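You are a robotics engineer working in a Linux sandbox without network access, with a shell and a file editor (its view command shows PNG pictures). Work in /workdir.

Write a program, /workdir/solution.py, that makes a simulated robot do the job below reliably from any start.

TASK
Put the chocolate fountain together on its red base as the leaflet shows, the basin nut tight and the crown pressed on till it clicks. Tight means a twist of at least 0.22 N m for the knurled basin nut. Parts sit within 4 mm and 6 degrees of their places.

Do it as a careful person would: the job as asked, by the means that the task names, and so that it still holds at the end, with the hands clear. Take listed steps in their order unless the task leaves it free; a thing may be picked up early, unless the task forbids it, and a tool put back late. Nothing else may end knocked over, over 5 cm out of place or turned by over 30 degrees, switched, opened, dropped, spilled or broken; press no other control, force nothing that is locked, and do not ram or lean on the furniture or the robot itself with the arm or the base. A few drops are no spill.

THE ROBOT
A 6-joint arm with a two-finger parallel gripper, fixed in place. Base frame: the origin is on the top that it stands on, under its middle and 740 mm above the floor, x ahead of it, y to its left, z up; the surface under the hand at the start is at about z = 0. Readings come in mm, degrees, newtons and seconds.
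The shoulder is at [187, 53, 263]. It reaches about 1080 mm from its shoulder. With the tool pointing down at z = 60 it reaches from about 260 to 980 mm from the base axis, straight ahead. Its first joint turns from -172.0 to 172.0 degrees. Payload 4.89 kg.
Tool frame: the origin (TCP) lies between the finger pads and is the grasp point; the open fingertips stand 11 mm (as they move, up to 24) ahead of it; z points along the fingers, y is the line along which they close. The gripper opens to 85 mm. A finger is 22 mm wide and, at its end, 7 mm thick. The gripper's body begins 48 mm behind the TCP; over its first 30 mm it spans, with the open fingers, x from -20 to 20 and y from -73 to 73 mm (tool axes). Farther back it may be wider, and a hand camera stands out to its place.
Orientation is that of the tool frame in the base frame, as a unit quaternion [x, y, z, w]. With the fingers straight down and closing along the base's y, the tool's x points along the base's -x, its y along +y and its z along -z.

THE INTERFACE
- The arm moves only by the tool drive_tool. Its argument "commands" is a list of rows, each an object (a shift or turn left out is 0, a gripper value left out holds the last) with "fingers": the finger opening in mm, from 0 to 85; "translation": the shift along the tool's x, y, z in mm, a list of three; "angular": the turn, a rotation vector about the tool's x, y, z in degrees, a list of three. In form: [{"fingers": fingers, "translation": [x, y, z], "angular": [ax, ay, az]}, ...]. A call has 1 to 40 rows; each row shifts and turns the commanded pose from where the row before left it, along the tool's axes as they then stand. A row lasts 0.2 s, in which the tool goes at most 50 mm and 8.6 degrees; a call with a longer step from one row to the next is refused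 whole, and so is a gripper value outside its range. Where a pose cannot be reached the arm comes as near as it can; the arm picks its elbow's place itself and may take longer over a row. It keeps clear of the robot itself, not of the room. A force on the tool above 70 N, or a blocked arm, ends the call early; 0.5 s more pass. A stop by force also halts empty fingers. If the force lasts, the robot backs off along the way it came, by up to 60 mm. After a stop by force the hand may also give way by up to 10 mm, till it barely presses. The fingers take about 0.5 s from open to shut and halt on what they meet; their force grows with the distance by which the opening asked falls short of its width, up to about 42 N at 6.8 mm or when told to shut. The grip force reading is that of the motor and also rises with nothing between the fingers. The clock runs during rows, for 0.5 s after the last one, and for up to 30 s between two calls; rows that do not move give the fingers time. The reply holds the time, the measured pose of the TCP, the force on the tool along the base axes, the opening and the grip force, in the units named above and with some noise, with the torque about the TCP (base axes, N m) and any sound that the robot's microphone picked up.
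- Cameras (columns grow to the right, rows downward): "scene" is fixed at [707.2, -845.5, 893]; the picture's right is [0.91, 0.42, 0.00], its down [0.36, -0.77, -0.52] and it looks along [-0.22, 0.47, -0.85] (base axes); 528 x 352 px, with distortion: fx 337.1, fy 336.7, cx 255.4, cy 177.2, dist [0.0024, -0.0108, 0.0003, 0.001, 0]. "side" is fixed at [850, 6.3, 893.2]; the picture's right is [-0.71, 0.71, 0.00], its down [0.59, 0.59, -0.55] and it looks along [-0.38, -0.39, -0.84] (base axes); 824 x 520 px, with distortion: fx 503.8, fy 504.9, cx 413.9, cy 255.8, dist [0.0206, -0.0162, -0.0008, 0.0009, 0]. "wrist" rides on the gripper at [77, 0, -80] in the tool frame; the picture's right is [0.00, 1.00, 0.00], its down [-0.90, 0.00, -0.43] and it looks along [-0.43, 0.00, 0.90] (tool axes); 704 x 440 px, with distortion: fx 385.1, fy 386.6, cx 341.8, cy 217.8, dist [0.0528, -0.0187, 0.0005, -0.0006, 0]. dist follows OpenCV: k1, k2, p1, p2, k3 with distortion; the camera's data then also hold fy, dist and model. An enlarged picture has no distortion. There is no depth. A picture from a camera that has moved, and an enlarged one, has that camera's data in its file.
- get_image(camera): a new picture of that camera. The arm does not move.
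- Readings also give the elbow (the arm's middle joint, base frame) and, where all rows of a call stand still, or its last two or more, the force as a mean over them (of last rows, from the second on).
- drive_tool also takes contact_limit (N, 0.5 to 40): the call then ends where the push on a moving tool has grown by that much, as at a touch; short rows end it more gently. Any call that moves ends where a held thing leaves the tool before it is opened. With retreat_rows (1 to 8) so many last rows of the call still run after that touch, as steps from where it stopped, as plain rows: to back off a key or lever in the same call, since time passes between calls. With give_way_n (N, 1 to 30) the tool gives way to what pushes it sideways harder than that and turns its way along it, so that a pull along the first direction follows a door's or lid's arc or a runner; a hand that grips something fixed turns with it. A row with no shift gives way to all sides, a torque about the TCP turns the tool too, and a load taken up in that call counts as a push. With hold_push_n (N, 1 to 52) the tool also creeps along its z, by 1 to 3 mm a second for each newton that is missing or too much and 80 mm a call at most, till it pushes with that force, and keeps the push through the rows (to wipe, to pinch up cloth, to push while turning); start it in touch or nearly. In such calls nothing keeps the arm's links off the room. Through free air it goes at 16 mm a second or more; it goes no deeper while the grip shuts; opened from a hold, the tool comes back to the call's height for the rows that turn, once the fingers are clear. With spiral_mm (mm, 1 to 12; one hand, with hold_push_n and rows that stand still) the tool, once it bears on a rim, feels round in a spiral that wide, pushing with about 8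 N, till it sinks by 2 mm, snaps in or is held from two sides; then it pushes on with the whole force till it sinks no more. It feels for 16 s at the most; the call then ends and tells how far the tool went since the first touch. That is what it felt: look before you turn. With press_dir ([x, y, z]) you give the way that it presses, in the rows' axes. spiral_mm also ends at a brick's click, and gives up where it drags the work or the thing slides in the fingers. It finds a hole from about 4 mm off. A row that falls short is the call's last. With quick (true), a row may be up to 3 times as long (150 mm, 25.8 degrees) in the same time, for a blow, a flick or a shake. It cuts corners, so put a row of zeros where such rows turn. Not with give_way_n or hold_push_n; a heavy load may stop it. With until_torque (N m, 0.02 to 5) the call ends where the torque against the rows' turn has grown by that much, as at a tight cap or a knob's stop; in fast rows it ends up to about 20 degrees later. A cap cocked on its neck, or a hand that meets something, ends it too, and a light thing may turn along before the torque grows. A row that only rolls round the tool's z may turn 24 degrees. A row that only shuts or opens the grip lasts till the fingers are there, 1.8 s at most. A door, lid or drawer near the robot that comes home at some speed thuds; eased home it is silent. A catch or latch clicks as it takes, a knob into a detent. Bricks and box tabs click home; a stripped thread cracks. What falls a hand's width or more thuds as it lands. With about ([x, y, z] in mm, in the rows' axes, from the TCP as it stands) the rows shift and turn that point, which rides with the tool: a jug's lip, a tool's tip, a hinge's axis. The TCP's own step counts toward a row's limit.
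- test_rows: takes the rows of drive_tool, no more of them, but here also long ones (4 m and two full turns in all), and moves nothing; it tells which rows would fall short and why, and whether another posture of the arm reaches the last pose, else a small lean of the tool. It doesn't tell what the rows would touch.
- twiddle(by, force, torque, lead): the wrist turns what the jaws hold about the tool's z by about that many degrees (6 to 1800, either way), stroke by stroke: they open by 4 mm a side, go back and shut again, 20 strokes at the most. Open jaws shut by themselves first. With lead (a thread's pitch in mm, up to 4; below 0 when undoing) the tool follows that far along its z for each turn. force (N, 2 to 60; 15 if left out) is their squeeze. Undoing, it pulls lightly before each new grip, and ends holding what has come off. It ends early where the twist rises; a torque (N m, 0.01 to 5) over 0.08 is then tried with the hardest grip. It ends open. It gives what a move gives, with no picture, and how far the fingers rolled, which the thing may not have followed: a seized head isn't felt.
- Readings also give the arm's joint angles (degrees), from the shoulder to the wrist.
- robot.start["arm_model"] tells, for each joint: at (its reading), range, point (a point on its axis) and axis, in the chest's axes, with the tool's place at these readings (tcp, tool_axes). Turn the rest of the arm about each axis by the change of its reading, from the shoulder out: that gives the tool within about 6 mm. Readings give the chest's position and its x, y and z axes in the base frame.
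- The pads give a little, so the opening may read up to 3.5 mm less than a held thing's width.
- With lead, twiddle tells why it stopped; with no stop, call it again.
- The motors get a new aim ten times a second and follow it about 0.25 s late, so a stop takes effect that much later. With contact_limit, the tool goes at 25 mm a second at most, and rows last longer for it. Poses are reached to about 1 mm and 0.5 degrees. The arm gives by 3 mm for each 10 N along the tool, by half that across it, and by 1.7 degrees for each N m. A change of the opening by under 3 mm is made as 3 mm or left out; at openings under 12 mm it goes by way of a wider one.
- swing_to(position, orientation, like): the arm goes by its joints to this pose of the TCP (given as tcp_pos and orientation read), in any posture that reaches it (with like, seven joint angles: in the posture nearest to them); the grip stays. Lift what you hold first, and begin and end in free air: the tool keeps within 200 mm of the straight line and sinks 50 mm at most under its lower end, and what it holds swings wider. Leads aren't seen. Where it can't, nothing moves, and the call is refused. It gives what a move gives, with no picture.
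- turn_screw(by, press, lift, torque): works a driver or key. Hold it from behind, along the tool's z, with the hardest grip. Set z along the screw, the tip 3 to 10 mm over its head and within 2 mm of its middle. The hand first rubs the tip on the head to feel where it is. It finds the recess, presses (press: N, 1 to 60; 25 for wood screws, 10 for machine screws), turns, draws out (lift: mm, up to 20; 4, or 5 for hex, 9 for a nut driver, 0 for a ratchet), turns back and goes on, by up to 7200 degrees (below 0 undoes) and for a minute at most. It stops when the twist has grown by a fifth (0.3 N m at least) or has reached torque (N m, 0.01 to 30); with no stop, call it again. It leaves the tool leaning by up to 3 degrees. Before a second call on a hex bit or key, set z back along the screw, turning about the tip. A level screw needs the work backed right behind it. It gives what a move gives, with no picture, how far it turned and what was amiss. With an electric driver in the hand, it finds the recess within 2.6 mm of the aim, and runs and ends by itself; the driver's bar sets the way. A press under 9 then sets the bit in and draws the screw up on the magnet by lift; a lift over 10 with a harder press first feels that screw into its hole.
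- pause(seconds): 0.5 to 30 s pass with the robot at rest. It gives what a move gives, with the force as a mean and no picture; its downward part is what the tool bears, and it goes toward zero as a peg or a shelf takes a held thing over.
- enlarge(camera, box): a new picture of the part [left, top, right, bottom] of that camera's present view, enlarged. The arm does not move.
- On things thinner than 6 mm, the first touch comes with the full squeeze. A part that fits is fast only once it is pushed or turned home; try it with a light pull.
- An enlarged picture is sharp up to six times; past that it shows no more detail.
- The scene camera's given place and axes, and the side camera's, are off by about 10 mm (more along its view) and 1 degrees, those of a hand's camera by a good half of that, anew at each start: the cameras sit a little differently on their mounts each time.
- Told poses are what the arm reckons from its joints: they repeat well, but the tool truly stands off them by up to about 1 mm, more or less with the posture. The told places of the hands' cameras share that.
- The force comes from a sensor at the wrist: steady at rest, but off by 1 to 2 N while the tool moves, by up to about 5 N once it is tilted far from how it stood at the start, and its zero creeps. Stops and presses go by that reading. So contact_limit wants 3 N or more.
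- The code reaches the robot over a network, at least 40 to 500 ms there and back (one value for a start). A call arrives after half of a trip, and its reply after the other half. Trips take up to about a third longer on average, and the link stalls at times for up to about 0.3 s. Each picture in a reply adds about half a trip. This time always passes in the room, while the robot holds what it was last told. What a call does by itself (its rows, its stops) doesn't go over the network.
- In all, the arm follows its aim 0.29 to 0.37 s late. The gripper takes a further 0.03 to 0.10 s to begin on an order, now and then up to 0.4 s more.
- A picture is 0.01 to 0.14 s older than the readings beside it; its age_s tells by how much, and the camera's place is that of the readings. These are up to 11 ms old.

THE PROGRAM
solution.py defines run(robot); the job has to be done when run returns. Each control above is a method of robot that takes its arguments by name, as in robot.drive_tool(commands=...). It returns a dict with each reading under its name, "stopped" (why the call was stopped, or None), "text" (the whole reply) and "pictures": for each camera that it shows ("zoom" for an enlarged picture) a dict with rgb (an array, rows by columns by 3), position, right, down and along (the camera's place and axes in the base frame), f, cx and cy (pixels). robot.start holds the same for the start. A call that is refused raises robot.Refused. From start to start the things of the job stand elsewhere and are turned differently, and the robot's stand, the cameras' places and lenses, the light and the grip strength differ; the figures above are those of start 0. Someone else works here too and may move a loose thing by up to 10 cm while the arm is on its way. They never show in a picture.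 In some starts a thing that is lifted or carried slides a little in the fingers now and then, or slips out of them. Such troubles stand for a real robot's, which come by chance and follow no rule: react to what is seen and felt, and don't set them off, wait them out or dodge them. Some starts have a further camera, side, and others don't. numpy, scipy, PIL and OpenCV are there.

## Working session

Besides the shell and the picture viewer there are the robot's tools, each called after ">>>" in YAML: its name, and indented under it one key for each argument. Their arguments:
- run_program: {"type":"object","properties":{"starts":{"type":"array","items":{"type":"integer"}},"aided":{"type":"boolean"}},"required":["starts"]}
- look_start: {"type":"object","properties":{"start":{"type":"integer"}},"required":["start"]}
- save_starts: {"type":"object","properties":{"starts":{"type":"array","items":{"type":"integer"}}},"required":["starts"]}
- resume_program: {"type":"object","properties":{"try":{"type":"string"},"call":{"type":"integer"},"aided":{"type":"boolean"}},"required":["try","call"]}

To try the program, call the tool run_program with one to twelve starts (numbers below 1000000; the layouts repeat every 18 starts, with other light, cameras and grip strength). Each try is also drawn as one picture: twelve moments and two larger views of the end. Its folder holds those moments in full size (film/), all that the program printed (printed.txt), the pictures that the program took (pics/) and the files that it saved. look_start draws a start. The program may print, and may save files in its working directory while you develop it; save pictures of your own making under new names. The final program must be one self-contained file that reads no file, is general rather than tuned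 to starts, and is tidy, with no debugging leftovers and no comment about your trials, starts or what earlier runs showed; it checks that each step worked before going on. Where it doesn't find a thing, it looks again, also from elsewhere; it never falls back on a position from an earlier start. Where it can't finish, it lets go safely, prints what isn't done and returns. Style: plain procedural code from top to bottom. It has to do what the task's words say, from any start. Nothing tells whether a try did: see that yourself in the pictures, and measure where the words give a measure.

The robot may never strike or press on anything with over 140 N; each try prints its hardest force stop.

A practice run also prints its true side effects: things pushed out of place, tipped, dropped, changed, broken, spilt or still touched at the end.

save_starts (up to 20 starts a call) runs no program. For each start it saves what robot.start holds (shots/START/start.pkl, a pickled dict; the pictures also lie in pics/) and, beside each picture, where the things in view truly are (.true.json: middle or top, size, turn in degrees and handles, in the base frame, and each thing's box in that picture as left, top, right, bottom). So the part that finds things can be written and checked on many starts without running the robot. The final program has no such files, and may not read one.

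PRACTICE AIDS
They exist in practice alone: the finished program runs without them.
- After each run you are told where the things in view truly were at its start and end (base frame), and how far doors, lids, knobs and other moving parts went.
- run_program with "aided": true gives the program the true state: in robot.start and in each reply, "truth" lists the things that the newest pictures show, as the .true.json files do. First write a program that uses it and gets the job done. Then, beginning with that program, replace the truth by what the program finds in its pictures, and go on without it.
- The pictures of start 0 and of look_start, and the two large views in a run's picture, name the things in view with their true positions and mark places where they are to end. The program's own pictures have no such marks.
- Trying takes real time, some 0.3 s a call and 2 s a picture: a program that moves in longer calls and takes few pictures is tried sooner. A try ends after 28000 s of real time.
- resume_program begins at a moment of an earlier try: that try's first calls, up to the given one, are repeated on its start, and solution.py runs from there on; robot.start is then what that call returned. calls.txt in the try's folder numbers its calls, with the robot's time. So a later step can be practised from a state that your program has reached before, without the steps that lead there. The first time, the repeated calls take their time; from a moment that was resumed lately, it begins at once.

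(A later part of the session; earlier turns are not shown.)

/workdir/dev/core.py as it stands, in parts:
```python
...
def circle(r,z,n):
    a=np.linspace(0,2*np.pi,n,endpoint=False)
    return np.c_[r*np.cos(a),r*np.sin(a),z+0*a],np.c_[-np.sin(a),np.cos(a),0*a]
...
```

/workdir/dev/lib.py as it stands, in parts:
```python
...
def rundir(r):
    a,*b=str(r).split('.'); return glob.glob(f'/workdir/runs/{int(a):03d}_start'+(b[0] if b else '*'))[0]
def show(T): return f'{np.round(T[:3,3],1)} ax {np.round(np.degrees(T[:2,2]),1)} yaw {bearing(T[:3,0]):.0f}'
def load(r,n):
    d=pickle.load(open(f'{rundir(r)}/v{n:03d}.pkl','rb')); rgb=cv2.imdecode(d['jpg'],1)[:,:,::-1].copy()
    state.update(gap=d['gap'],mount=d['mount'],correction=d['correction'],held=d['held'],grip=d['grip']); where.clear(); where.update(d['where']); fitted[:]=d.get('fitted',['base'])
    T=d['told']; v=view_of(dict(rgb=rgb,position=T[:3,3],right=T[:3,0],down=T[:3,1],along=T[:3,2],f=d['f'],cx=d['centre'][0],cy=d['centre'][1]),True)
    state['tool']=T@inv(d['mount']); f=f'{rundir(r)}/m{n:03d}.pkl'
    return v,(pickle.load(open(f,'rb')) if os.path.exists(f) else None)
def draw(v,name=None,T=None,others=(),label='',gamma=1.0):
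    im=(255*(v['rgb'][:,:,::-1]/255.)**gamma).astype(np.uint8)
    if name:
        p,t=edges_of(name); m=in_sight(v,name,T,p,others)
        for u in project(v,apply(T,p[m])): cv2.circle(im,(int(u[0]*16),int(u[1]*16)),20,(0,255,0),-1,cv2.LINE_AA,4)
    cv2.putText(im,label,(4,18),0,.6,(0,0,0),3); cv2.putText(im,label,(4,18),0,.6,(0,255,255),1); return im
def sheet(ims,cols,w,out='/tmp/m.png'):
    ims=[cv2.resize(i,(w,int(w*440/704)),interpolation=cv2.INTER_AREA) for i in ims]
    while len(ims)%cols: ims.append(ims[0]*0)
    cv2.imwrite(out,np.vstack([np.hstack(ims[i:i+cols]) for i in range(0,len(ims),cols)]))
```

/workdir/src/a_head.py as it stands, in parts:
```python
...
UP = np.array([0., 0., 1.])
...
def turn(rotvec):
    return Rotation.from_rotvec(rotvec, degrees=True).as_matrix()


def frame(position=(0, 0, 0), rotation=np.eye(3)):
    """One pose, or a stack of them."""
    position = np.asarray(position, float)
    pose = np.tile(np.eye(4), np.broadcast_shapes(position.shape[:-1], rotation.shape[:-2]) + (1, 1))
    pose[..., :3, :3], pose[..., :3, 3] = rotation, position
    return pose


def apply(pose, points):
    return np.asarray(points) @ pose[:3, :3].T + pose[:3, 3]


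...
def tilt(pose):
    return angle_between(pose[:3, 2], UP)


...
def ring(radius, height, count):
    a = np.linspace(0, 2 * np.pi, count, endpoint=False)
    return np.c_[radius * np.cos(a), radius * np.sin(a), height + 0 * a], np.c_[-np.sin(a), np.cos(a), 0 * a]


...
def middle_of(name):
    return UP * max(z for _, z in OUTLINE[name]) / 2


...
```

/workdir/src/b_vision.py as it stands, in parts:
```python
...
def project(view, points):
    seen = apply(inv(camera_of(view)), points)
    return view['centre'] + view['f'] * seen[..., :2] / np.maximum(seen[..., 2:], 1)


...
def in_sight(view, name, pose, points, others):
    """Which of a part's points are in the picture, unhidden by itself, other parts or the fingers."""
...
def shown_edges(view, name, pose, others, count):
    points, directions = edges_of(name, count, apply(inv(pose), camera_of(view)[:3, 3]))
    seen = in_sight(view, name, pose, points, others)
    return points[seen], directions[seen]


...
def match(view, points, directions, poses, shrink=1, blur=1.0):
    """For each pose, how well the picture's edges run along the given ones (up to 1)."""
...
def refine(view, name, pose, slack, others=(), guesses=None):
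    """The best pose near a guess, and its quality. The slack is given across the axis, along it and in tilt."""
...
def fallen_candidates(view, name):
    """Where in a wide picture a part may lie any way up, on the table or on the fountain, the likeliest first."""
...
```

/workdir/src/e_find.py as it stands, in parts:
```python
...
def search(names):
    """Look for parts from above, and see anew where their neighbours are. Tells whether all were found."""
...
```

```bash
cd /workdir && sed -n '/fit_part tower/,$p' runs/022_start23/log.txt | cut -c1-170 | grep -v travel | head -50; echo; sed -n '/fit_part nut/,$p' runs/022_start24/log.txt | sed 's/; the commanded.*{/ {/' | cut -c1-210 | grep -v travel | head -75
```

```text
 401.9 fit_part tower
 401.9  search ['tower']
 407.0   v65 tower q 0.97 [ 323.2 -797.1    4.2] ax [ 0.1 -0.1] yaw 0 d [ 0.4  0.2 -0.8] | true [323.0, -798.0] z [4.0, 139.0] tilt 0 yaw 80.0
 407.0  = search True
 407.0  take tower
 412.2   v66 tower q 0.92 [ 323.2 -796.9    4. ] ax [ 0.  -0.1] yaw 0 d [ 0.   0.2 -0.2] | true [323.0, -798.0] z [4.0, 139.0] tilt 0 yaw 80.0
 417.2   v67 tower q 0.98 [ 323.3 -796.7    3.9] ax [ 0.1 -0.2] yaw 0 d [ 0.1  0.2 -0.1] | true [323.0, -798.0] z [4.0, 139.0] tilt 0 yaw 80.0
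 422.3   v68 tower q 0.98 [ 323.1 -796.3   38.9] ax [ 0.3 -0. ] yaw 0 d [-0.4  1.   0.1] | true [323.0, -797.0] z [38.0, 174.0] tilt 0 yaw 80.0
 422.3  = take True
 422.3  line_up tower 0
 427.0   >>  {'heard': 'thud, thud'} [390.3, -543.7, 360.0] F [0.4, -0.3, 0.9] gap 55.2
 427.0   SABOTAGE drop tower [ 390.3 -543.7  360. ]
 429.1  = line_up False
 431.9  search ['tower']
 433.8   v70 tower q 0.24 [ 390.9 -436.    -1.8] ax [-0.9  0. ] yaw 0 d [ 1.8 -0.1  0.1] | true [454.0, -786.0] z [-13.0, 67.0] tilt 96 yaw 140.0
 433.8   UNSEEN tower 0
 433.8   find_fallen tower
 433.8    v71 tower q 0.68 [ 358.1 -442.6  271.6] ax [11.1  2.4] yaw 90 d [ 0.   0.  -0.2] | true [454.0, -786.0] z [-13.0, 67.0] tilt 96 yaw 140.0
 433.8    v72 tower q 0.34 [ 404.3 -433.6    5.8] ax [-8.5 -1.5] yaw -90 d [-9.2 -0.2  0.9] | true [454.0, -786.0] z [-13.0, 67.0] tilt 96 yaw 140.0
 433.8    v73 tower q 0.68 [ 501.3 -741.4   28.1] ax [-39.4 -41.3] yaw 143 d [-0.8  1.8  1.5] | true [454.0, -786.0] z [-13.0, 67.0] tilt 96 yaw 140.0
 433.8    v74 tower q 0.40 [ 385.8 -374.2  216.8] ax [-10.  -53.3] yaw 116 d [ 0.8 -0.2  0.6] | true [454.0, -786.0] z [-13.0, 67.0] tilt 96 yaw 140.0
 433.8    v75 tower q 0.34 [ 378.9 -434.8  190.8] ax [-12.9  -4.8] yaw -90 d [ 1.8 -1.8  0.7] | true [454.0, -786.0] z [-13.0, 67.0] tilt 96 yaw 140.0
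 433.8    v76 tower q 0.25 [ 527.7 -451.4  129. ] ax [-57.    5.3] yaw -82 d [1.3 2.2 3.5] | true [454.0, -786.0] z [-13.0, 67.0] tilt 96 yaw 140.0
 449.0    v77 tower q 0.80 [ 500.2 -735.9   33.9] ax [-38.8 -41.7] yaw 144 d [-1.1  5.5  5.8] | true [454.0, -786.0] z [-13.0, 67.0] tilt 96 yaw 140.0
 449.0   = find_fallen True
 449.0  = search True
 449.0  take tower
 455.8   v78 tower q 0.90 [ 499.5 -736.1   34.6] ax [-38.6 -41.8] yaw 145 d [-0.6 -0.2  0.8] | true [454.0, -786.0] z [-13.0, 67.0] tilt 96 yaw 140.0
 460.8   v79 tower q 0.91 [ 499.6 -736.1   34.3] ax [-38.7 -41.8] yaw 145 d [ 0.  -0.  -0.4] | true [454.0, -786.0] z [-13.0, 67.0] tilt 96 yaw 140.0
 462.3   v80 tower q 0.93 [ 499.5 -735.9   34.4] ax [-38.7 -41.8] yaw 145 d [-0.1  0.2  0.1] | true [454.0, -786.0] z [-13.0, 67.0] tilt 96 yaw 140.0
 467.5   v81 tower q 0.86 [ 498.8 -735.4   68.2] ax [-38.6 -42. ] yaw 145 d [-0.2  0.4 -0.5] | true [454.0, -785.0] z [21.0, 101.0] tilt 96 yaw 140.0
 467.5  = take True
 467.5  set_down
 478.1   >> stopped in row 12: the force on the tool changed by as much as was asked; the commanded pose now lies on the r {} [337.3, -786.4, 74.8] F [-0.6, -2.4, 0.9] ga
 480.8   >>  {'out of reach, approached as far as the arm can': "row 1 (row 1: the arm would meet the robot's body; short by 3.0 mm and 0.0 degrees)"} [343.9, -779.5, 78.
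 480.8  = set_down None
 480.8  search ['tower']
 481.9   >>  {'out of reach, approached as far as the arm can': "row 1 (row 1: the arm would meet the robot's body; short by 35.0 mm and 0.0 degrees)"} [343.9, -780.1, 83
 483.8   >>  {'out of reach, approached as far as the arm can': "row 1 (row 1: the arm would meet the robot's body; short by 37.0 mm and 0.0 degrees)"} [343.9, -779.9, 85
 485.1   >>  {'out of reach, approached as far as the arm can': "row 2 (row 2: the arm would meet the robot's body; short by 28.0 mm and 0.0 degrees)"} [343.7, -780.1, 13
 486.2   >>  {'out of reach, approached as far as the arm can': "row 1 (row 1: the arm would meet the robot's body; short by 25.0 mm and 0.0 degrees)"} [344.7, -780.3, 14
 487.4   >>  {'out of reach, approached as far as the arm can': "row 1 (row 1: the arm would meet the robot's body; short by 30.0 mm and 0.0 degrees)"} [343.7, -780.6, 14
 488.8   >>  {'out of reach, approached as far as the arm can': "row 2 (row 2: the arm would meet the robot's body; short by 19.0 mm and 0.0 degrees)"} [344.1, -780.7, 18
 489.7   >> stopped in row 1: the arm was blocked (arm near the robot's body); the commanded pose is now the measured one {'out of reach, approached as far as the arm can
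 490.8   >>  {'out of reach, approached as far as the arm can': "row 1 (row 1: the arm would meet the robot's body; short by 4.0 mm and 0.0 degrees)", 'stops so far': 1} 
 491.9   >>  {'out of reach, approached as far as the arm can': "row 1 (row 1: the arm would meet the robot's body; short by 21.0 mm and 0.0 degrees)", 'stops so far': 1}
 496.2   >>  {'stops so far': 1} [654.4, -588.2, 316.7] F [0.7, 0.0, 0.6] gap 60.8
 499.3   >>  {'stops so far': 1} [678.4, -369.0, 312.6] F [0.5, -0.5, 1.2] gap 60.8
 499.3   UNSEEN tower 0
 499.3   find_fallen tower

  92.5 fit_part nut
  92.5  search ['nut']
  96.4   v29 tower q 0.99 [ 390.6 -785.3    3.8] ax [ 0.1 -0.2] yaw -0 d [ 0.1  0.3 -0.2] | true [391.0, -786.0] z [4.0, 139.0] tilt 0 yaw 98.0
  96.4   v30 nut q 0.93 [ 371.2 -622.     3. ] ax [-0.2  0.2] yaw 0 d [ 0.5  0.1 -0.1] | true [371.0, -622.0] z [4.0, 21.0] tilt 0 yaw 98.0
  96.4   v31 auger q 0.81 [ 373.2 -701.7    5. ] ax [-0.   0.1] yaw 101 d [ 0.2  0.4 -0.2] | true [374.0, -702.0] z [4.0, 114.0] tilt 0 yaw 98.0
  96.4  = search True
  96.4  take nut
 107.0   v32 nut q 0.91 [ 370.8 -621.     3.9] ax [0. 0.] yaw -0 d [-0.4  1.   0.9] | true [371.0, -622.0] z [4.0, 21.0] tilt 0 yaw 98.0
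 111.8   v33 nut q 0.97 [ 370.6 -620.8    4. ] ax [0.  0.1] yaw -0 d [-0.2  0.2  0.1] | true [371.0, -622.0] z [4.0, 21.0] tilt 0 yaw 98.0
 116.8   v34 nut q 0.98 [ 370.2 -620.7   38.6] ax [0.1 0.1] yaw 0 d [-0.4  0.7 -0.4] | true [370.0, -622.0] z [39.0, 56.0] tilt 0 yaw 98.0
 116.8  = take True
 116.8  line_up nut 0
 121.3   >>  {'heard': 'thud'} [478.6, -389.3, 189.5] F [-0.6, -0.2, 0.1] gap 65.5
 121.3   SABOTAGE drop nut [ 478.6 -389.3  189.5]
 123.1  = line_up False
 126.0  find_fountain
 129.0   v36 basin q 0.88 [ 462.5 -416.4   60. ] ax [-0.  0.] yaw 0 d [-0.1  0.9  0. ] | true [463.0, -416.0] z [60.0, 95.0] tilt 0 yaw 94.0
 129.0  = find_fountain True
 129.0  find_on_fountain nut
 132.5   v37 nut q 0.19 [ 462.5 -415.9   64. ] ax [ 0.1 -0.3] yaw 0 d [-0.1  0.5 -0.3] | true [466.0, -450.0] z [64.0, 81.0] tilt 180 yaw -120.0
 132.5   v38 nut q 0.26 [ 462.5 -414.9   62.8] ax [2.7 0.7] yaw 0 d [-0.   1.6 -1.5] | true [466.0, -450.0] z [64.0, 81.0] tilt 180 yaw -120.0
 141.8   v39 nut q 0.31 [ 462.4 -416.    63.5] ax [-1.  -0.2] yaw 0 d [-0.1  0.4 -0.8] | true [466.0, -450.0] z [64.0, 81.0] tilt 180 yaw -120.0
 141.8   v40 nut q 0.35 [ 462.4 -416.    63.2] ax [-1.6 -0.1] yaw 0 d [-0.2  0.4 -1.1] | true [466.0, -450.0] z [64.0, 81.0] tilt 180 yaw -120.0
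 145.6   v41 nut q 0.27 [ 462.6 -416.8   63.9] ax [-0.3 -0.4] yaw 0 d [ 0.  -0.4 -0.4] | true [466.0, -450.0] z [64.0, 81.0] tilt 180 yaw -120.0
 145.6   v42 nut q 0.30 [ 463.8 -415.7   64.4] ax [-3.2 -1.7] yaw 0 d [1.3 0.7 0.1] | true [466.0, -450.0] z [64.0, 81.0] tilt 180 yaw -120.0
 145.6  = find_on_fountain False
 145.6  search ['nut']
 148.9   v44 nut q 0.31 [ 397.7 -225.3   -2. ] ax [-0.1  0.2] yaw 0 d [-0.8  0.5 -1.2] | true [466.0, -450.0] z [64.0, 81.0] tilt 180 yaw -120.0
 148.9   v45 nut q 0.47 [ 571.9 -175.9    4.4] ax [0.1 0.2] yaw -0 d [-0.4 -0.7  1.5] | true [466.0, -450.0] z [64.0, 81.0] tilt 180 yaw -120.0
 148.9   UNSEEN nut 0
 148.9   find_fallen nut
 148.9    v46 nut q 0.92 [ 465.7 -450.3   63.5] ax [-0.   0.1] yaw 53 d [-1.6 -0.1 -2.6] | true [466.0, -450.0] z [64.0, 81.0] tilt 180 yaw -120.0
 148.9    v47 nut q 0.47 [ 388.8 -222.4   20.8] ax [ 49.4 -21.8] yaw 127 d [-1.1 -2.  -3.2] | true [466.0, -450.0] z [64.0, 81.0] tilt 180 yaw -120.0
 148.9    v48 nut q 0.43 [ 405.6 -226.1    5.3] ax [-6.9 12.5] yaw -23 d [-4.  -1.3 -6.1] | true [466.0, -450.0] z [64.0, 81.0] tilt 180 yaw -120.0
 148.9    v49 nut q 0.20 [ 562.6 -428.5   80.1] ax [-56.8   6.1] yaw 72 d [ 1.8  4.8 -4.3] | true [466.0, -450.0] z [64.0, 81.0] tilt 180 yaw -120.0
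 148.9    v50 nut q 0.00 [ 455.5 -345.2   25.7] ax [ -6.4 -55.9] yaw 25 d [0. 0. 0.] | true [466.0, -450.0] z [64.0, 81.0] tilt 180 yaw -120.0
 148.9    v51 nut q 0.00 [ 450.5 -468.4   28.2] ax [ 3.9 -5. ] yaw 25 d [0. 0. 0.] | true [466.0, -450.0] z [64.0, 81.0] tilt 180 yaw -120.0
 170.1    v52 nut q 0.87 [ 465.3 -450.2   63.9] ax [ 0.  -0.1] yaw 53 d [-0.4  0.1  0.4] | true [466.0, -450.0] z [64.0, 81.0] tilt 180 yaw -120.0
 170.1   = find_fallen True
 170.1  = search True
 170.1  take nut
 177.4   v53 nut q 0.92 [ 466.  -450.4   63.8] ax [-0.1  0. ] yaw 53 d [ 0.7 -0.1 -0. ] | true [466.0, -450.0] z [64.0, 81.0] tilt 180 yaw -120.0
 181.9   v54 nut q 0.91 [ 465.9 -450.4   64.2] ax [-0.1 -0. ] yaw 53 d [-0.1  0.   0.4] | true [466.0, -450.0] z [64.0, 81.0] tilt 180 yaw -120.0
 186.9   v55 nut q 0.89 [ 466.  -450.4   98.9] ax [-0.3 -0.3] yaw 53 d [-0.7 -0.2 -0.2] | true [466.0, -451.0] z [98.0, 116.0] tilt 180 yaw -120.0
 186.9  = take True
 186.9  line_up nut 0
 190.4   v56 nut q 0.91 [ 470.  -445.4  120.2] ax [ 0.2 -0. ] yaw 60 d [-0.5 -0.4  0.1] | true [470.0, -446.0] z [120.0, 137.0] tilt 180 yaw -113.0
 190.4   v57 basin q 0.99 [ 462.7 -415.9   60.1] ax [-0.   0.1] yaw 0 d [0.1 0.6 0.1] | true [463.0, -416.0] z [60.0, 95.0] tilt 0 yaw 94.0
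 194.2   v58 nut q 0.87 [ 462.5 -415.7   99.6] ax [ 0.3 -0. ] yaw 60 d [-0.9 -0.2  0.2] | true [463.0, -416.0] z [99.0, 116.0] tilt 180 yaw -112.0
 194.2  = line_up True
 194.2  slide_on nut
 200.1  = slide_on False
 201.2  v59 nut q 0.89 [ 462.5 -415.5  105.5] ax [0.3 0.1] yaw 61 d [-0.8 -0.2  0.2] | true [463.0, -416.0] z [105.0, 122.0] tilt 180 yaw -113.0
 201.2  line_up nut 0
 204.9   v60 nut q 0.93 [ 469.9 -445.2  120.8] ax [-0.2 -0.2] yaw 60 d [-0.6 -0.4  0.3] | true [470.0, -445.0] z [120.0, 138.0] tilt 180 yaw -113.0
 204.9   v61 basin q 0.96 [ 462.6 -415.9   60.3] ax [-0.1  0. ] yaw -0 d [-0.1 -0.1  0.3] | true [463.0, -416.0] z [60.0, 95.0] tilt 0 yaw 94.0
 208.6   v62 nut q 0.88 [ 462.9 -415.6   99.9] ax [0.1 0.1] yaw 60 d [-0.6  0.   0.3] | true [463.0, -416.0] z [100.0, 117.0] tilt 180 yaw -113.0
 208.6  = line_up True
 208.6  slide_on nut
 214.6  = slide_on False
 215.6  v63 nut q 0.93 [ 462.8 -415.5  105.4] ax [ 0.1 -0. ] yaw 60 d [-0.7 -0.2  0.3] | true [463.0, -416.0] z [105.0, 122.0] tilt 180 yaw -113.0
 215.6  line_up nut 5
 219.3   v64 nut q 0.93 [ 472.5 -444.3  120.2] ax [-0.1  0. ] yaw 65 d [-0.4 -0.3  0.2] | true [472.0, -444.0] z [120.0, 137.0] tilt 180 yaw -108.0
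 219.3   v65 basin q 0.98 [ 462.6 -415.9   60. ] ax [-0.   0.2] yaw 0 d [0.1 0.1 0. ] | true [463.0, -416.0] z [60.0, 95.0] tilt 0 yaw 94.0
 223.1   v66 nut q 0.91 [ 462.9 -415.6  100.4] ax [0.  0.1] yaw 65 d [-0.9 -0.3  0.2] | true [463.0, -416.0] z [100.0, 117.0] tilt 180 yaw -108.0
 223.1  = line_up True
 223.1  slide_on nut
 229.0  = slide_on False
 230.0  v67 nut q 0.91 [ 462.7 -415.5  105.2] ax [ 0.5 -2.6] yaw 65 d [-0.7  0.   0.5] | true [463.0, -416.0] z [103.0, 123.0] tilt 177 yaw -109.0
 230.0  line_up nut -5
 233.5   v68 nut q 0.95 [ 475.3 -443.1  120.2] ax [-0.1 -0.2] yaw 70 d [-0.5 -0.4  0.4] | true [475.0, -443.0] z [120.0, 137.0] tilt 180 yaw -104.0
 233.5   v69 basin q 1.00 [ 462.6 -416.    60.1] ax [-0.   0.1] yaw 0 d [-0.  -0.1  0.1] | true [463.0, -416.0] z [60.0, 95.0] tilt 0 yaw 94.0
 237.2   v70 nut q 0.93 [ 462.5 -416.   100. ] ax [0.2 0.2] yaw 70 d [-0.6 -0.4  0.3] | true [462.0, -416.0] z [100.0, 117.0] tilt 180 yaw -104.0
 237.2  = line_up True
 237.2  slide_on nut
```

```bash
cd /workdir && sed -n '/ set_down/,$p' runs/022_start23/log.txt | grep "travel\|find_\|search" | cut -c1-130 | head -14;  grep -B3 -A1 " take tower" runs/022_start23/log.txt | tail -2 | cut -c1-130; echo; python3 dev/summ.py 22 | sed -n '/022_start25/,$p' | awk '!/find_fa.*q 0.6/' | head -70
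```

```text
 474.8   travel False [ 331. -790.  104.] room 33 j [ -65.   70.   63.  166.  153. -126.] gap 44.0
 480.8  search ['tower']
 481.9   travel False [ 306. -836.  313.] room 157 j [ -64.   72.   63.  167.  153. -125.] gap 60.8
 483.8   travel False [ 428. -167.  313.] room 251 j [ -64.   72.   63.  167.  154. -125.] gap 60.8
 485.1   travel False [ 417. -763.  313.] room 160 j [ -64.   67.   65.  164.  154. -125.] gap 60.8
 486.2   travel False [ 525. -218.  313.] room 232 j [ -64.   66.   65.  163.  154. -125.] gap 60.8
 487.4   travel False [ 286. -228.  313.] room 192 j [ -64.   65.   65.  163.  154. -125.] gap 60.8
 488.8   travel False [ 110. -374.  313.] room 36 j [ -64.   62.   66.  160.  154. -125.] gap 60.5
 489.7   travel False [  85. -545.  313.] room 32 j [ -64.   62.   66.  160.  154. -125.] gap 60.5
 490.8   travel False [ 245. -720.  313.] room 150 j [ -64.   60.   66.  158.  154. -125.] gap 60.5
 491.9   travel False [ 504. -743.  313.] room 202 j [ -64.   59.   66.  158.  154. -125.] gap 60.5
 496.2   travel False [ 655. -590.  313.] room 268 j [ -52.   46.   46.  100.   96. -143.] gap 60.8
 499.3   travel True [ 678. -369.  313.] room 259 j [ -40.   27.   78.  115.   93. -161.] gap 60.8
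 499.3   find_fallen tower
 449.0  take tower
 455.8   travel True [ 429. -798.   85.] room 32 j [ -81.   71.   31.   92.   65. -131.] gap 61.7

===== 022_start25 ['Not done: crown']
line_up 121.6 SABOTAGE drop nut [ 406.5 -467.9 168.6]
- 140.6 = find_on_fountain False
search 164.7 = find_fallen False
search 169.0 = find_fallen False
search 192.4 v70 auger q 0.71 [ 370. -706.3 4.2] ax [0. 0.] yaw 92 d [ 0.8 0.1 -7.1] | true [370.0, -706.0] z [4.0, 114.0] tilt 0 yaw 93.0
find_fa 192.4 v71 nut q 0.89 [ 410.1 -477.4 63.7] ax [-0.1 0. ] yaw -95 d [ 0.4 2.2 -1.8] | true [408.0, -477.0] z [64.0, 81.0] tilt 0 yaw 117.0
find_fa 217.9 v77 nut q 0.82 [ 407.8 -477.8 64. ] ax [-0. -0.4] yaw -95 d [-2.2 -0.4 0.4] | true [408.0, -477.0] z [64.0, 81.0] tilt 0 yaw 117.0
search 217.9 = find_fallen True
line_up 514.7 SABOTAGE drop tower [ 451.2 -470.2 384.6]
- 537.7 = find_on_fountain False
search 540.5 = find_fallen False
search 554.6 = find_fallen False
find_fa 570.8 v136 tower q 0.79 [ 325.1 -570.4 38.6] ax [ 23.3 -51.9] yaw 9 d [ 0.9 -0. 1.9] | true [351.0, -632.0] z [-16.0, 74.0] tilt 98 yaw 30.0
find_fa 582.6 v142 tower q 0.80 [ 325.2 -571.5 38.9] ax [ 22.7 -52. ] yaw 6 d [ 0. -1.1 0.3] | true [351.0, -632.0] z [-16.0, 74.0] tilt 98 yaw 30.0
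search 582.6 = find_fallen True
set_dow 602.0 set_down
set_dow 615.0 >> {'out of reach, approached as far as the arm can': "row 2 (row 2: the arm would meet the robot's body; short by 8.0 mm and 0.0 degrees)"} [399.3, -774.0,
search 616.1 >> {'out of reach, approached as far as the arm can': "row 1 (row 1: the arm would meet the robot's body; short by 33.0 mm and 0.0 degrees)"} [399.3, -773.7,
search 616.1 travel False [ 430. -810. 312.] room 109 j [-61. 69. 59. 148. 150. 67.] gap 60.8
search 617.8 >> {'out of reach, approached as far as the arm can': "row 1 (row 1: the arm would meet the robot's body; short by 37.0 mm and 0.0 degrees)"} [399.3, -773.7,
search 617.8 travel False [ 537. -166. 312.] room 245 j [-61. 69. 59. 148. 150. 67.] gap 60.8
line_up 692.6 SABOTAGE drop large tier [ 429.4 -236.6 299.9]
search 700.0 MOVED large tier 82
take 756.9 v178 medium tier q 0.00 [ 553.2 -256.4 4.8] ax [0. 0.1] yaw -0 d [0. 0. 0.] | true [494.0, -219.0] z [4.0, 34.0] tilt 0 yaw 84.0
- 759.0 = take False
search 762.1 MOVED medium tier 92
line_up 870.6 SABOTAGE drop crown [ 433. -381.5 269.3]
- 893.5 = find_on_fountain False
search 896.6 = find_fallen False
search 927.3 = find_fallen False
search 952.2 = find_fallen False
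find_fa 978.9 v239 crown q 0.70 [1037.2 -449.8 16.8] ax [40.6 -0.3] yaw 146 d [ 1.6 -1.1 -0.8] | true [400.0, -341.0] z [0.0, 21.0] tilt 180 yaw -107.0
search 978.9 = find_fallen False
search 1027.3 = find_fallen False
search 1032.4 = find_fallen False
find_fa 1080.5 >> {'out of reach, approached as far as the arm can': "row 14 (row 14: the arm would meet the robot's body; short by 24.0 mm and 0.0 degrees)"} [167.2, -11
find_fa 1080.5 travel False [ 167. -120. 176.] room 13 j [-92. -53. 136. 75. 95. 148.] gap 67.5
search 1089.6 = find_fallen False
search 1092.7 = find_fallen False
search 1117.4 = find_fallen False
search 1165.3 = find_fallen False
search 1168.9 = find_fallen False
search 1194.7 = find_fallen False
- 1194.7 = search False
- 1194.7 = fit_part False
   minq {'basin': 0.82, 'base': 0.89, 'nut': 0.76, 'auger': 0.84, 'tower': 0.8, 'large': 0.96, 'mediu': 0.0, 'small': 0.89, 'crown': 0.95}
===== 022_start27 ['The fountain is assembled.']
search 43.0 v18 auger q 0.71 [ 362.6 -695.1 4.1] ax [ 0.1 -0. ] yaw 93 d [ 1.1 0.2 -6.7] | true [363.0, -694.0] z [4.0, 114.0] tilt 0 yaw 93.0
take 111.0 v33 nut q 0.00 [ 366.5 -615.5 3.1] ax [0.1 0.1] yaw -0 d [0. 0. 0.] | true [397.0, -659.0] z [4.0, 21.0] tilt 0 yaw 98.0
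- 113.3 = take False
search 115.8 MOVED nut 95
take 126.8 travel True [ 421. -693. 85.] room 6 j [-72. 52. 69. 121. 90. 48.] gap 58.8
line_up 139.7 SABOTAGE drop nut [ 424.1 -643.5 210.7]
search 146.8 MOVED nut 49
take 158.5 travel True [ 422. -692. 84.] room 7 j [-72. 52. 69. 120. 90. 47.] gap 58.8
line_up 454.7 SABOTAGE drop tower [ 425.6 -554.8 375.7]
search 461.4 MOVED tower 59
line_up 535.4 SABOTAGE drop large tier [ 439.8 -301.9 299.4]
search 542.7 v91 large tier q 0.66 [ 441. -242.4 8.7] ax [0.5 3.1] yaw -0 d [-0.3 -0.9 0.8] | true [440.0, -241.0] z [4.0, 44.0] tilt 5 yaw -95.0
search 542.7 MOVED large tier 64
line_up 711.5 SABOTAGE drop crown [512.2 -90.5 270.4]
search 718.4 MOVED crown 24
   minq {'basin': 0.85, 'base': 0.92, 'nut': 0.0, 'auger': 0.78, 'tower': 0.71, 'large': 0.89, 'mediu': 0.94, 'small': 0.92, 'crown': 0.79}
```

View /workdir/runs/022_start25/film.png

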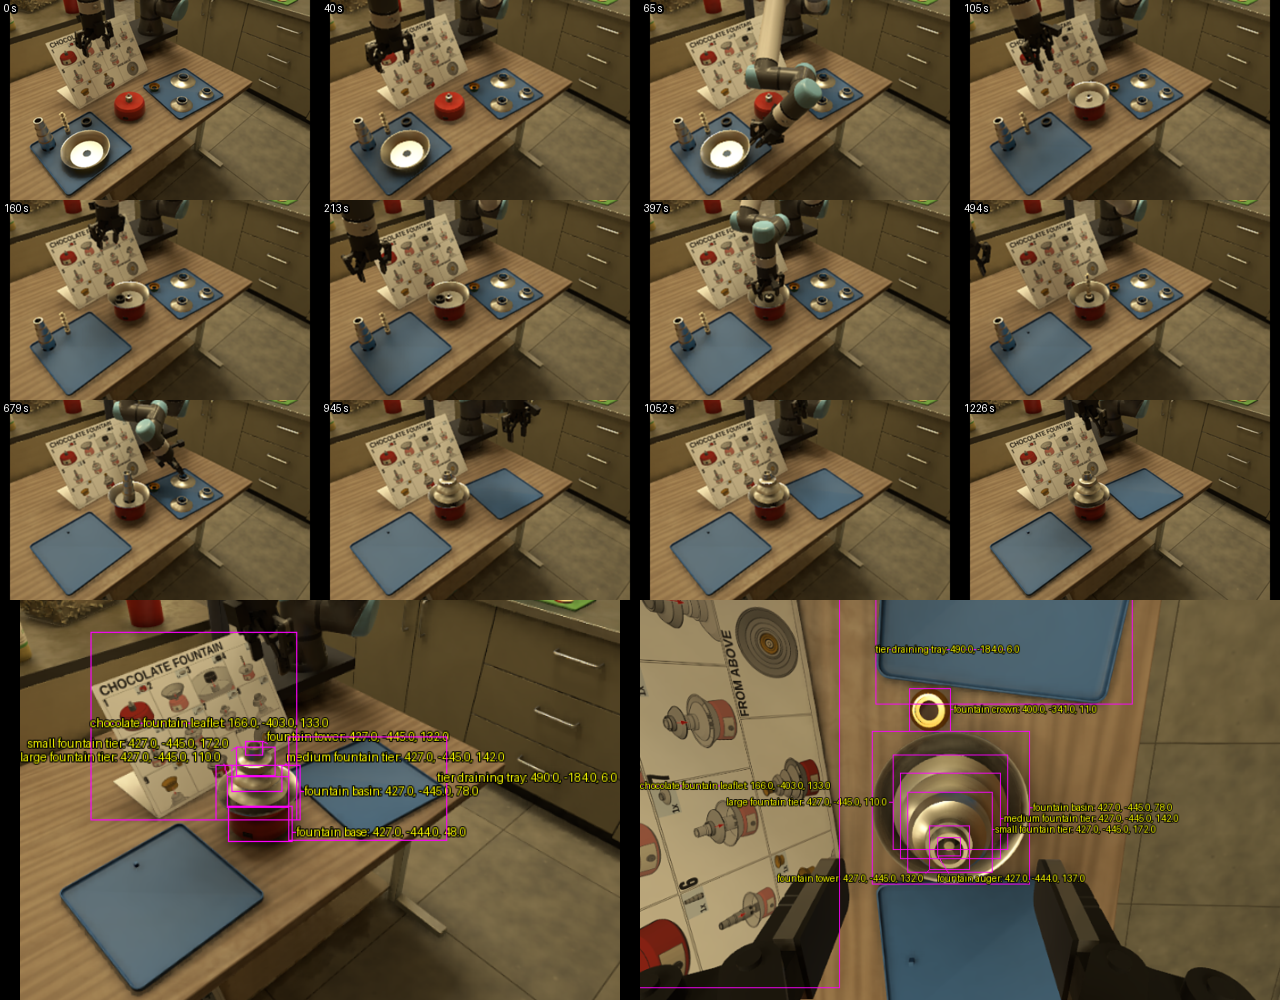

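```bash
cd /workdir && sed -n '/SABOTAGE drop crown/,$p' runs/022_start25/log.txt | grep -A8 "   find_fallen crown" | cut -c1-120 | head -9; cat > dev/t9.py <<'EOF'
exec(open('/workdir/dev/lib.py').read())
run,name=sys.argv[1],sys.argv[2]; c=np.array(eval(sys.argv[3])); ims=[]
for n in map(int,sys.argv[4].split(',')):
    v,m=load(run,n)
    if m: continue
    px=project(v,c[None])[0]
    if not((px>10).all() and (px<v['size']-10).all()): continue
    t=time.time(); F=fallen_candidates(v,name); t=time.time()-t
    print(n,px.round(),'t',round(t,1),' '.join(f"{'*' if norm(apply(p,middle_of(name))-c)<12 else ''}{s:.2f}/{tilt(p):.0f}/z{apply(p,middle_of(name))[2]:.0f}" for p,s in F),flush=True)
    im=draw(v,label=str(n)); cv2.circle(im,tuple(px.astype(int)),40,(0,0,255),1)
    for p,s in F:
        for u in project(v,apply(p,shown_edges(v,name,p,[],36)[0])): cv2.circle(im,(int(u[0]),int(u[1])),1,(0,255,0),-1)
    ims.append(im)
sheet(ims[:4],2,704)
EOF
python3 dev/t9.py 22.25 crown "[400,-341,11]" $(seq -s, 212 310) 2>&1 | head -20
```

```text
 896.6   find_fallen crown
 896.6    v216 crown q 0.49 [ 402.5 -341.    26.4] ax [-4.2 -0.1] yaw 1 d [-0.6 -0.9  0.1] | true [400.0, -341.0] z [0.0
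 896.6    v217 crown q 0.31 [ 495.9 -408.3   79.1] ax [-47.6 -28.2] yaw 25 d [ 1.5 -6.3 -4. ] | true [400.0, -341.0] z [
 896.6    v218 crown q 0.33 [ 466.1 -375.7   79.5] ax [-22. -52.] yaw 11 d [ 1.5 -0.6 -7.4] | true [400.0, -341.0] z [0.
 896.6    v219 crown q 0.00 [ 499.7 -468.    21.3] ax [-53.5   8.1] yaw 27 d [0. 0. 0.] | true [400.0, -341.0] z [0.0, 2
 896.6    v220 crown q 0.00 [ 491.1 -422.9   26. ] ax [-51.2 -18.4] yaw 29 d [0. 0. 0.] | true [400.0, -341.0] z [0.0, 2
 896.6    v221 crown q 0.00 [ 436.1 -407.3   85.4] ax [-30.8 -44.7] yaw 18 d [0. 0. 0.] | true [400.0, -341.0] z [0.0, 2
 896.6   = find_fallen False
 927.3   travel True [ 544. -190.  312.] room 240 j [-40.   0. 112. 120.  84. 141.] gap 67.5
213 [305. 254.] t 24.5 *0.73/174/z16 0.65/68/z87 0.65/76/z26 0.64/76/z90 0.61/71/z26 0.59/99/z34
222 [478. 304.] t 19.5 0.59/54/z87 0.58/72/z84 0.58/67/z25 0.56/56/z26 0.53/55/z25 0.51/76/z86
236 [ 91. 257.] t 15.8 *0.81/178/z17 0.67/48/z23 0.61/44/z25 0.58/132/z31 0.53/52/z27 0.52/68/z27
243 [188. 303.] t 14.7 0.66/115/z31 0.61/62/z26 0.60/59/z28 0.59/71/z26 0.59/59/z24 0.59/66/z24
254 [513. 202.] t 17.0 *0.80/179/z14 0.65/64/z26 0.62/54/z28 0.61/66/z25 0.58/53/z25 0.58/52/z26
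272 [ 69. 311.] t 16.9 0.63/44/z25 0.60/51/z27 0.59/78/z89 0.55/111/z35 0.55/69/z86 0.54/72/z28
279 [ 38. 349.] t 17.1 0.65/42/z29 0.58/57/z26 0.57/68/z26 0.55/67/z87 0.55/50/z26 0.55/44/z109
286 [ 46. 360.] t 18.1 0.65/70/z26 0.62/114/z30 0.61/58/z27 0.57/72/z26 0.56/79/z30 0.55/68/z24
294 [ 11. 218.] t 17.7 0.64/69/z86 0.60/47/z28 0.60/48/z85 0.59/51/z86 0.58/65/z25 0.57/68/z26
302 [315. 122.] t 25.3 *0.83/179/z17 0.65/176/z127 0.64/179/z78 0.61/73/z137 0.58/84/z89 0.58/87/z91
```

```bash
cd /workdir && cat > dev/t10.py <<'EOF'
exec(open('/workdir/dev/lib.py').read())
ims=[]
for n in (216,303):
    v,m=load('22.25',n); print(n,m['name'],m['q'],show(m['found']))
    T0=frame([400.3,-341,21],turn([0,180,0]))
    for g,sl in ((m['pose'],(4,4,6)),(m['pose'],(4,8,6)),(T0,(2,2,2))):
        T,q=refine(v,'crown',g,sl,m['others']); print('   ',sl,round(q,2),show(T))
    im=v['rgb'][:,:,::-1].copy(); ims.append(im.copy())
    for u in project(v,apply(T,shown_edges(v,'crown',T,[],72)[0])): cv2.circle(im,(int(u[0]*16),int(u[1]*16)),20,(0,255,0),-1,cv2.LINE_AA,4)
    ims.append(im)
sheet(ims,2,640)
EOF
python3 dev/t10.py
```

```text
216 crown 0.48727272727272725 [ 402.5 -341.    26.4] ax [-4.2 -0.1] yaw 1
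    (4, 4, 6) 0.5 [ 401.9 -341.    24.8] ax [-4.5  0.6] yaw 1
    (4, 8, 6) 0.5 [ 401.6 -341.    24. ] ax [-4.7  0.9] yaw 1
    (2, 2, 2) 0.61 [ 400.1 -340.5   20.7] ax [ 0.9 -0.7] yaw -180
303 crown 0.3090277777777778 [ 214.2 -264.8   -3.3] ax [0.6 0.1] yaw -0
    (4, 4, 6) 0.33 [ 213.5 -264.8   -3.8] ax [ 4.9 -1.9] yaw 0
    (4, 8, 6) 0.32 [ 208.7 -263.8  -11.6] ax [3.8 0.8] yaw 0
    (2, 2, 2) 0.0 [ 400.3 -341.    21. ] ax [0. 0.] yaw 180
```

View /tmp/m.png

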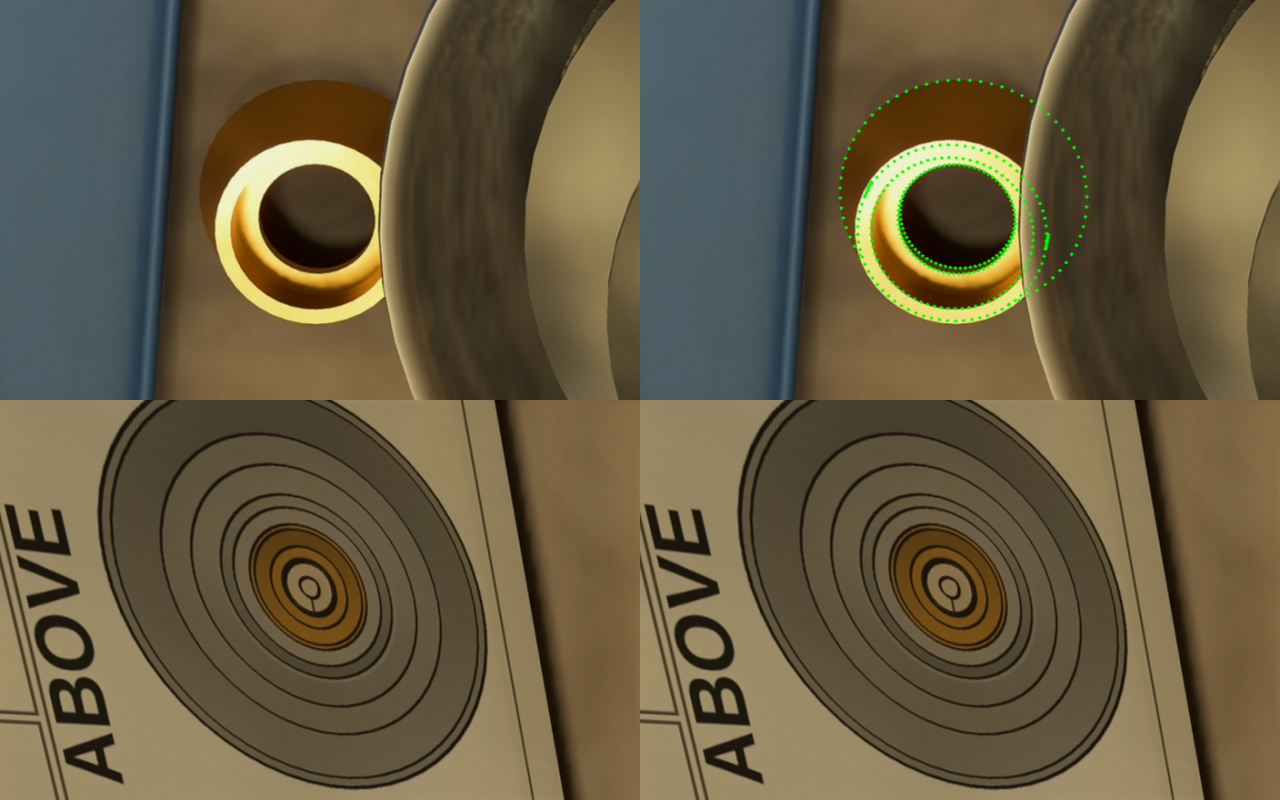

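```bash
cd /workdir && grep "crown q" runs/022_start25/log.txt | grep "\[ *\(39[5-9]\|40[0-9]\)\.[0-9]* -34" | cut -c1-90; cat > dev/t11.py <<'EOF'
exec(open('/workdir/dev/lib.py').read())
import re
ns=[int(re.search(r'v(\d+)',l).group(1)) for l in open(rundir('22.25')+'/log.txt') if re.search(r'crown q .*\[ *(39[5-9]|40\d)\.\d* -34',l)]
V=[]
for n in ns:
    v,m=load('22.25',n); T,q=refine(v,'crown',frame([400.3,-341,21],turn([0,180,0])),(2,.3,.1),m['others']); V.append((v,T,m['others'])); print(n,round(q,2),show(T))
for r0,z0 in ((19,0),(16.3,0),(12,8),(12,11),(26,21),(16.3,8),(19,10)):
    R=np.arange(r0-2,r0+2.01,.1); Z=np.arange(z0-3,z0+3.01,.25); S=np.zeros((len(R),len(Z)))
    for v,T,o in V:
        p,d=ring(r0,z0,120); seen=in_sight(v,'crown',T,p,o)
        for i,r in enumerate(R):
            p,d=ring(r,0,120); S[i]+=match(v,p[seen],d[seen],T@frame(Z[:,None]*UP),1,1.)
    i,j=np.unravel_index(S.argmax(),S.shape); print((r0,z0),'->',R[i].round(1),Z[j],(S.max()/len(V)).round(2),'at z0:',R[S[:,12].argmax()].round(1),(S[:,12].max()/len(V)).round(2))
EOF
python3 dev/t11.py
```

```text
 896.6   v215 crown q 0.41 [ 398.9 -340.4   -2.4] ax [-0.3  0.6] yaw 0 d [-1.1 -0.5 -1.2] 
 896.6    v216 crown q 0.49 [ 402.5 -341.    26.4] ax [-4.2 -0.1] yaw 1 d [-0.6 -0.9  0.1]
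1032.4    v256 crown q 0.54 [ 398.9 -341.8   20.3] ax [-0.3 -1.5] yaw 90 d [ 0.1 -2.4 -3.3
1194.7   v304 crown q 0.35 [ 400.7 -341.1   -2.7] ax [ 0.3 -0.1] yaw 0 d [ 0.2 -0.3  0.1] 
1194.7    v305 crown q 0.60 [ 400.7 -341.2   20.2] ax [0.5 0.2] yaw 29 d [-0.2 -0.8 -7.9] 
215 0.62 [ 400.3 -340.6   21. ] ax [ 0.  -0.2] yaw -180
216 0.6 [ 400.2 -340.6   20.8] ax [ 0.1 -0.1] yaw -180
256 0.55 [ 398.8 -341.8   20.9] ax [ 0. -0.] yaw 180
304 0.59 [ 400.8 -341.1   20.9] ax [ 0.2 -0. ] yaw -180
305 0.59 [ 400.8 -341.1   20.9] ax [ 0.2 -0.1] yaw -180
(19, 0) -> 19.7 0.25 0.84 at z0: 19.7 0.83
(16.3, 0) -> 16.5 0.0 0.58 at z0: 16.5 0.58
(12, 8) -> 11.9 8.25 0.86 at z0: 11.9 0.86
(12, 11) -> 11.9 10.75 0.89 at z0: 11.9 0.88
(26, 21) -> 26.0 21.0 0.75 at z0: 26.0 0.75
(16.3, 8) -> 15.8 11.0 0.55 at z0: 16.6 0.55
(19, 10) -> 19.7 7.0 0.43 at z0: 19.6 0.4
```

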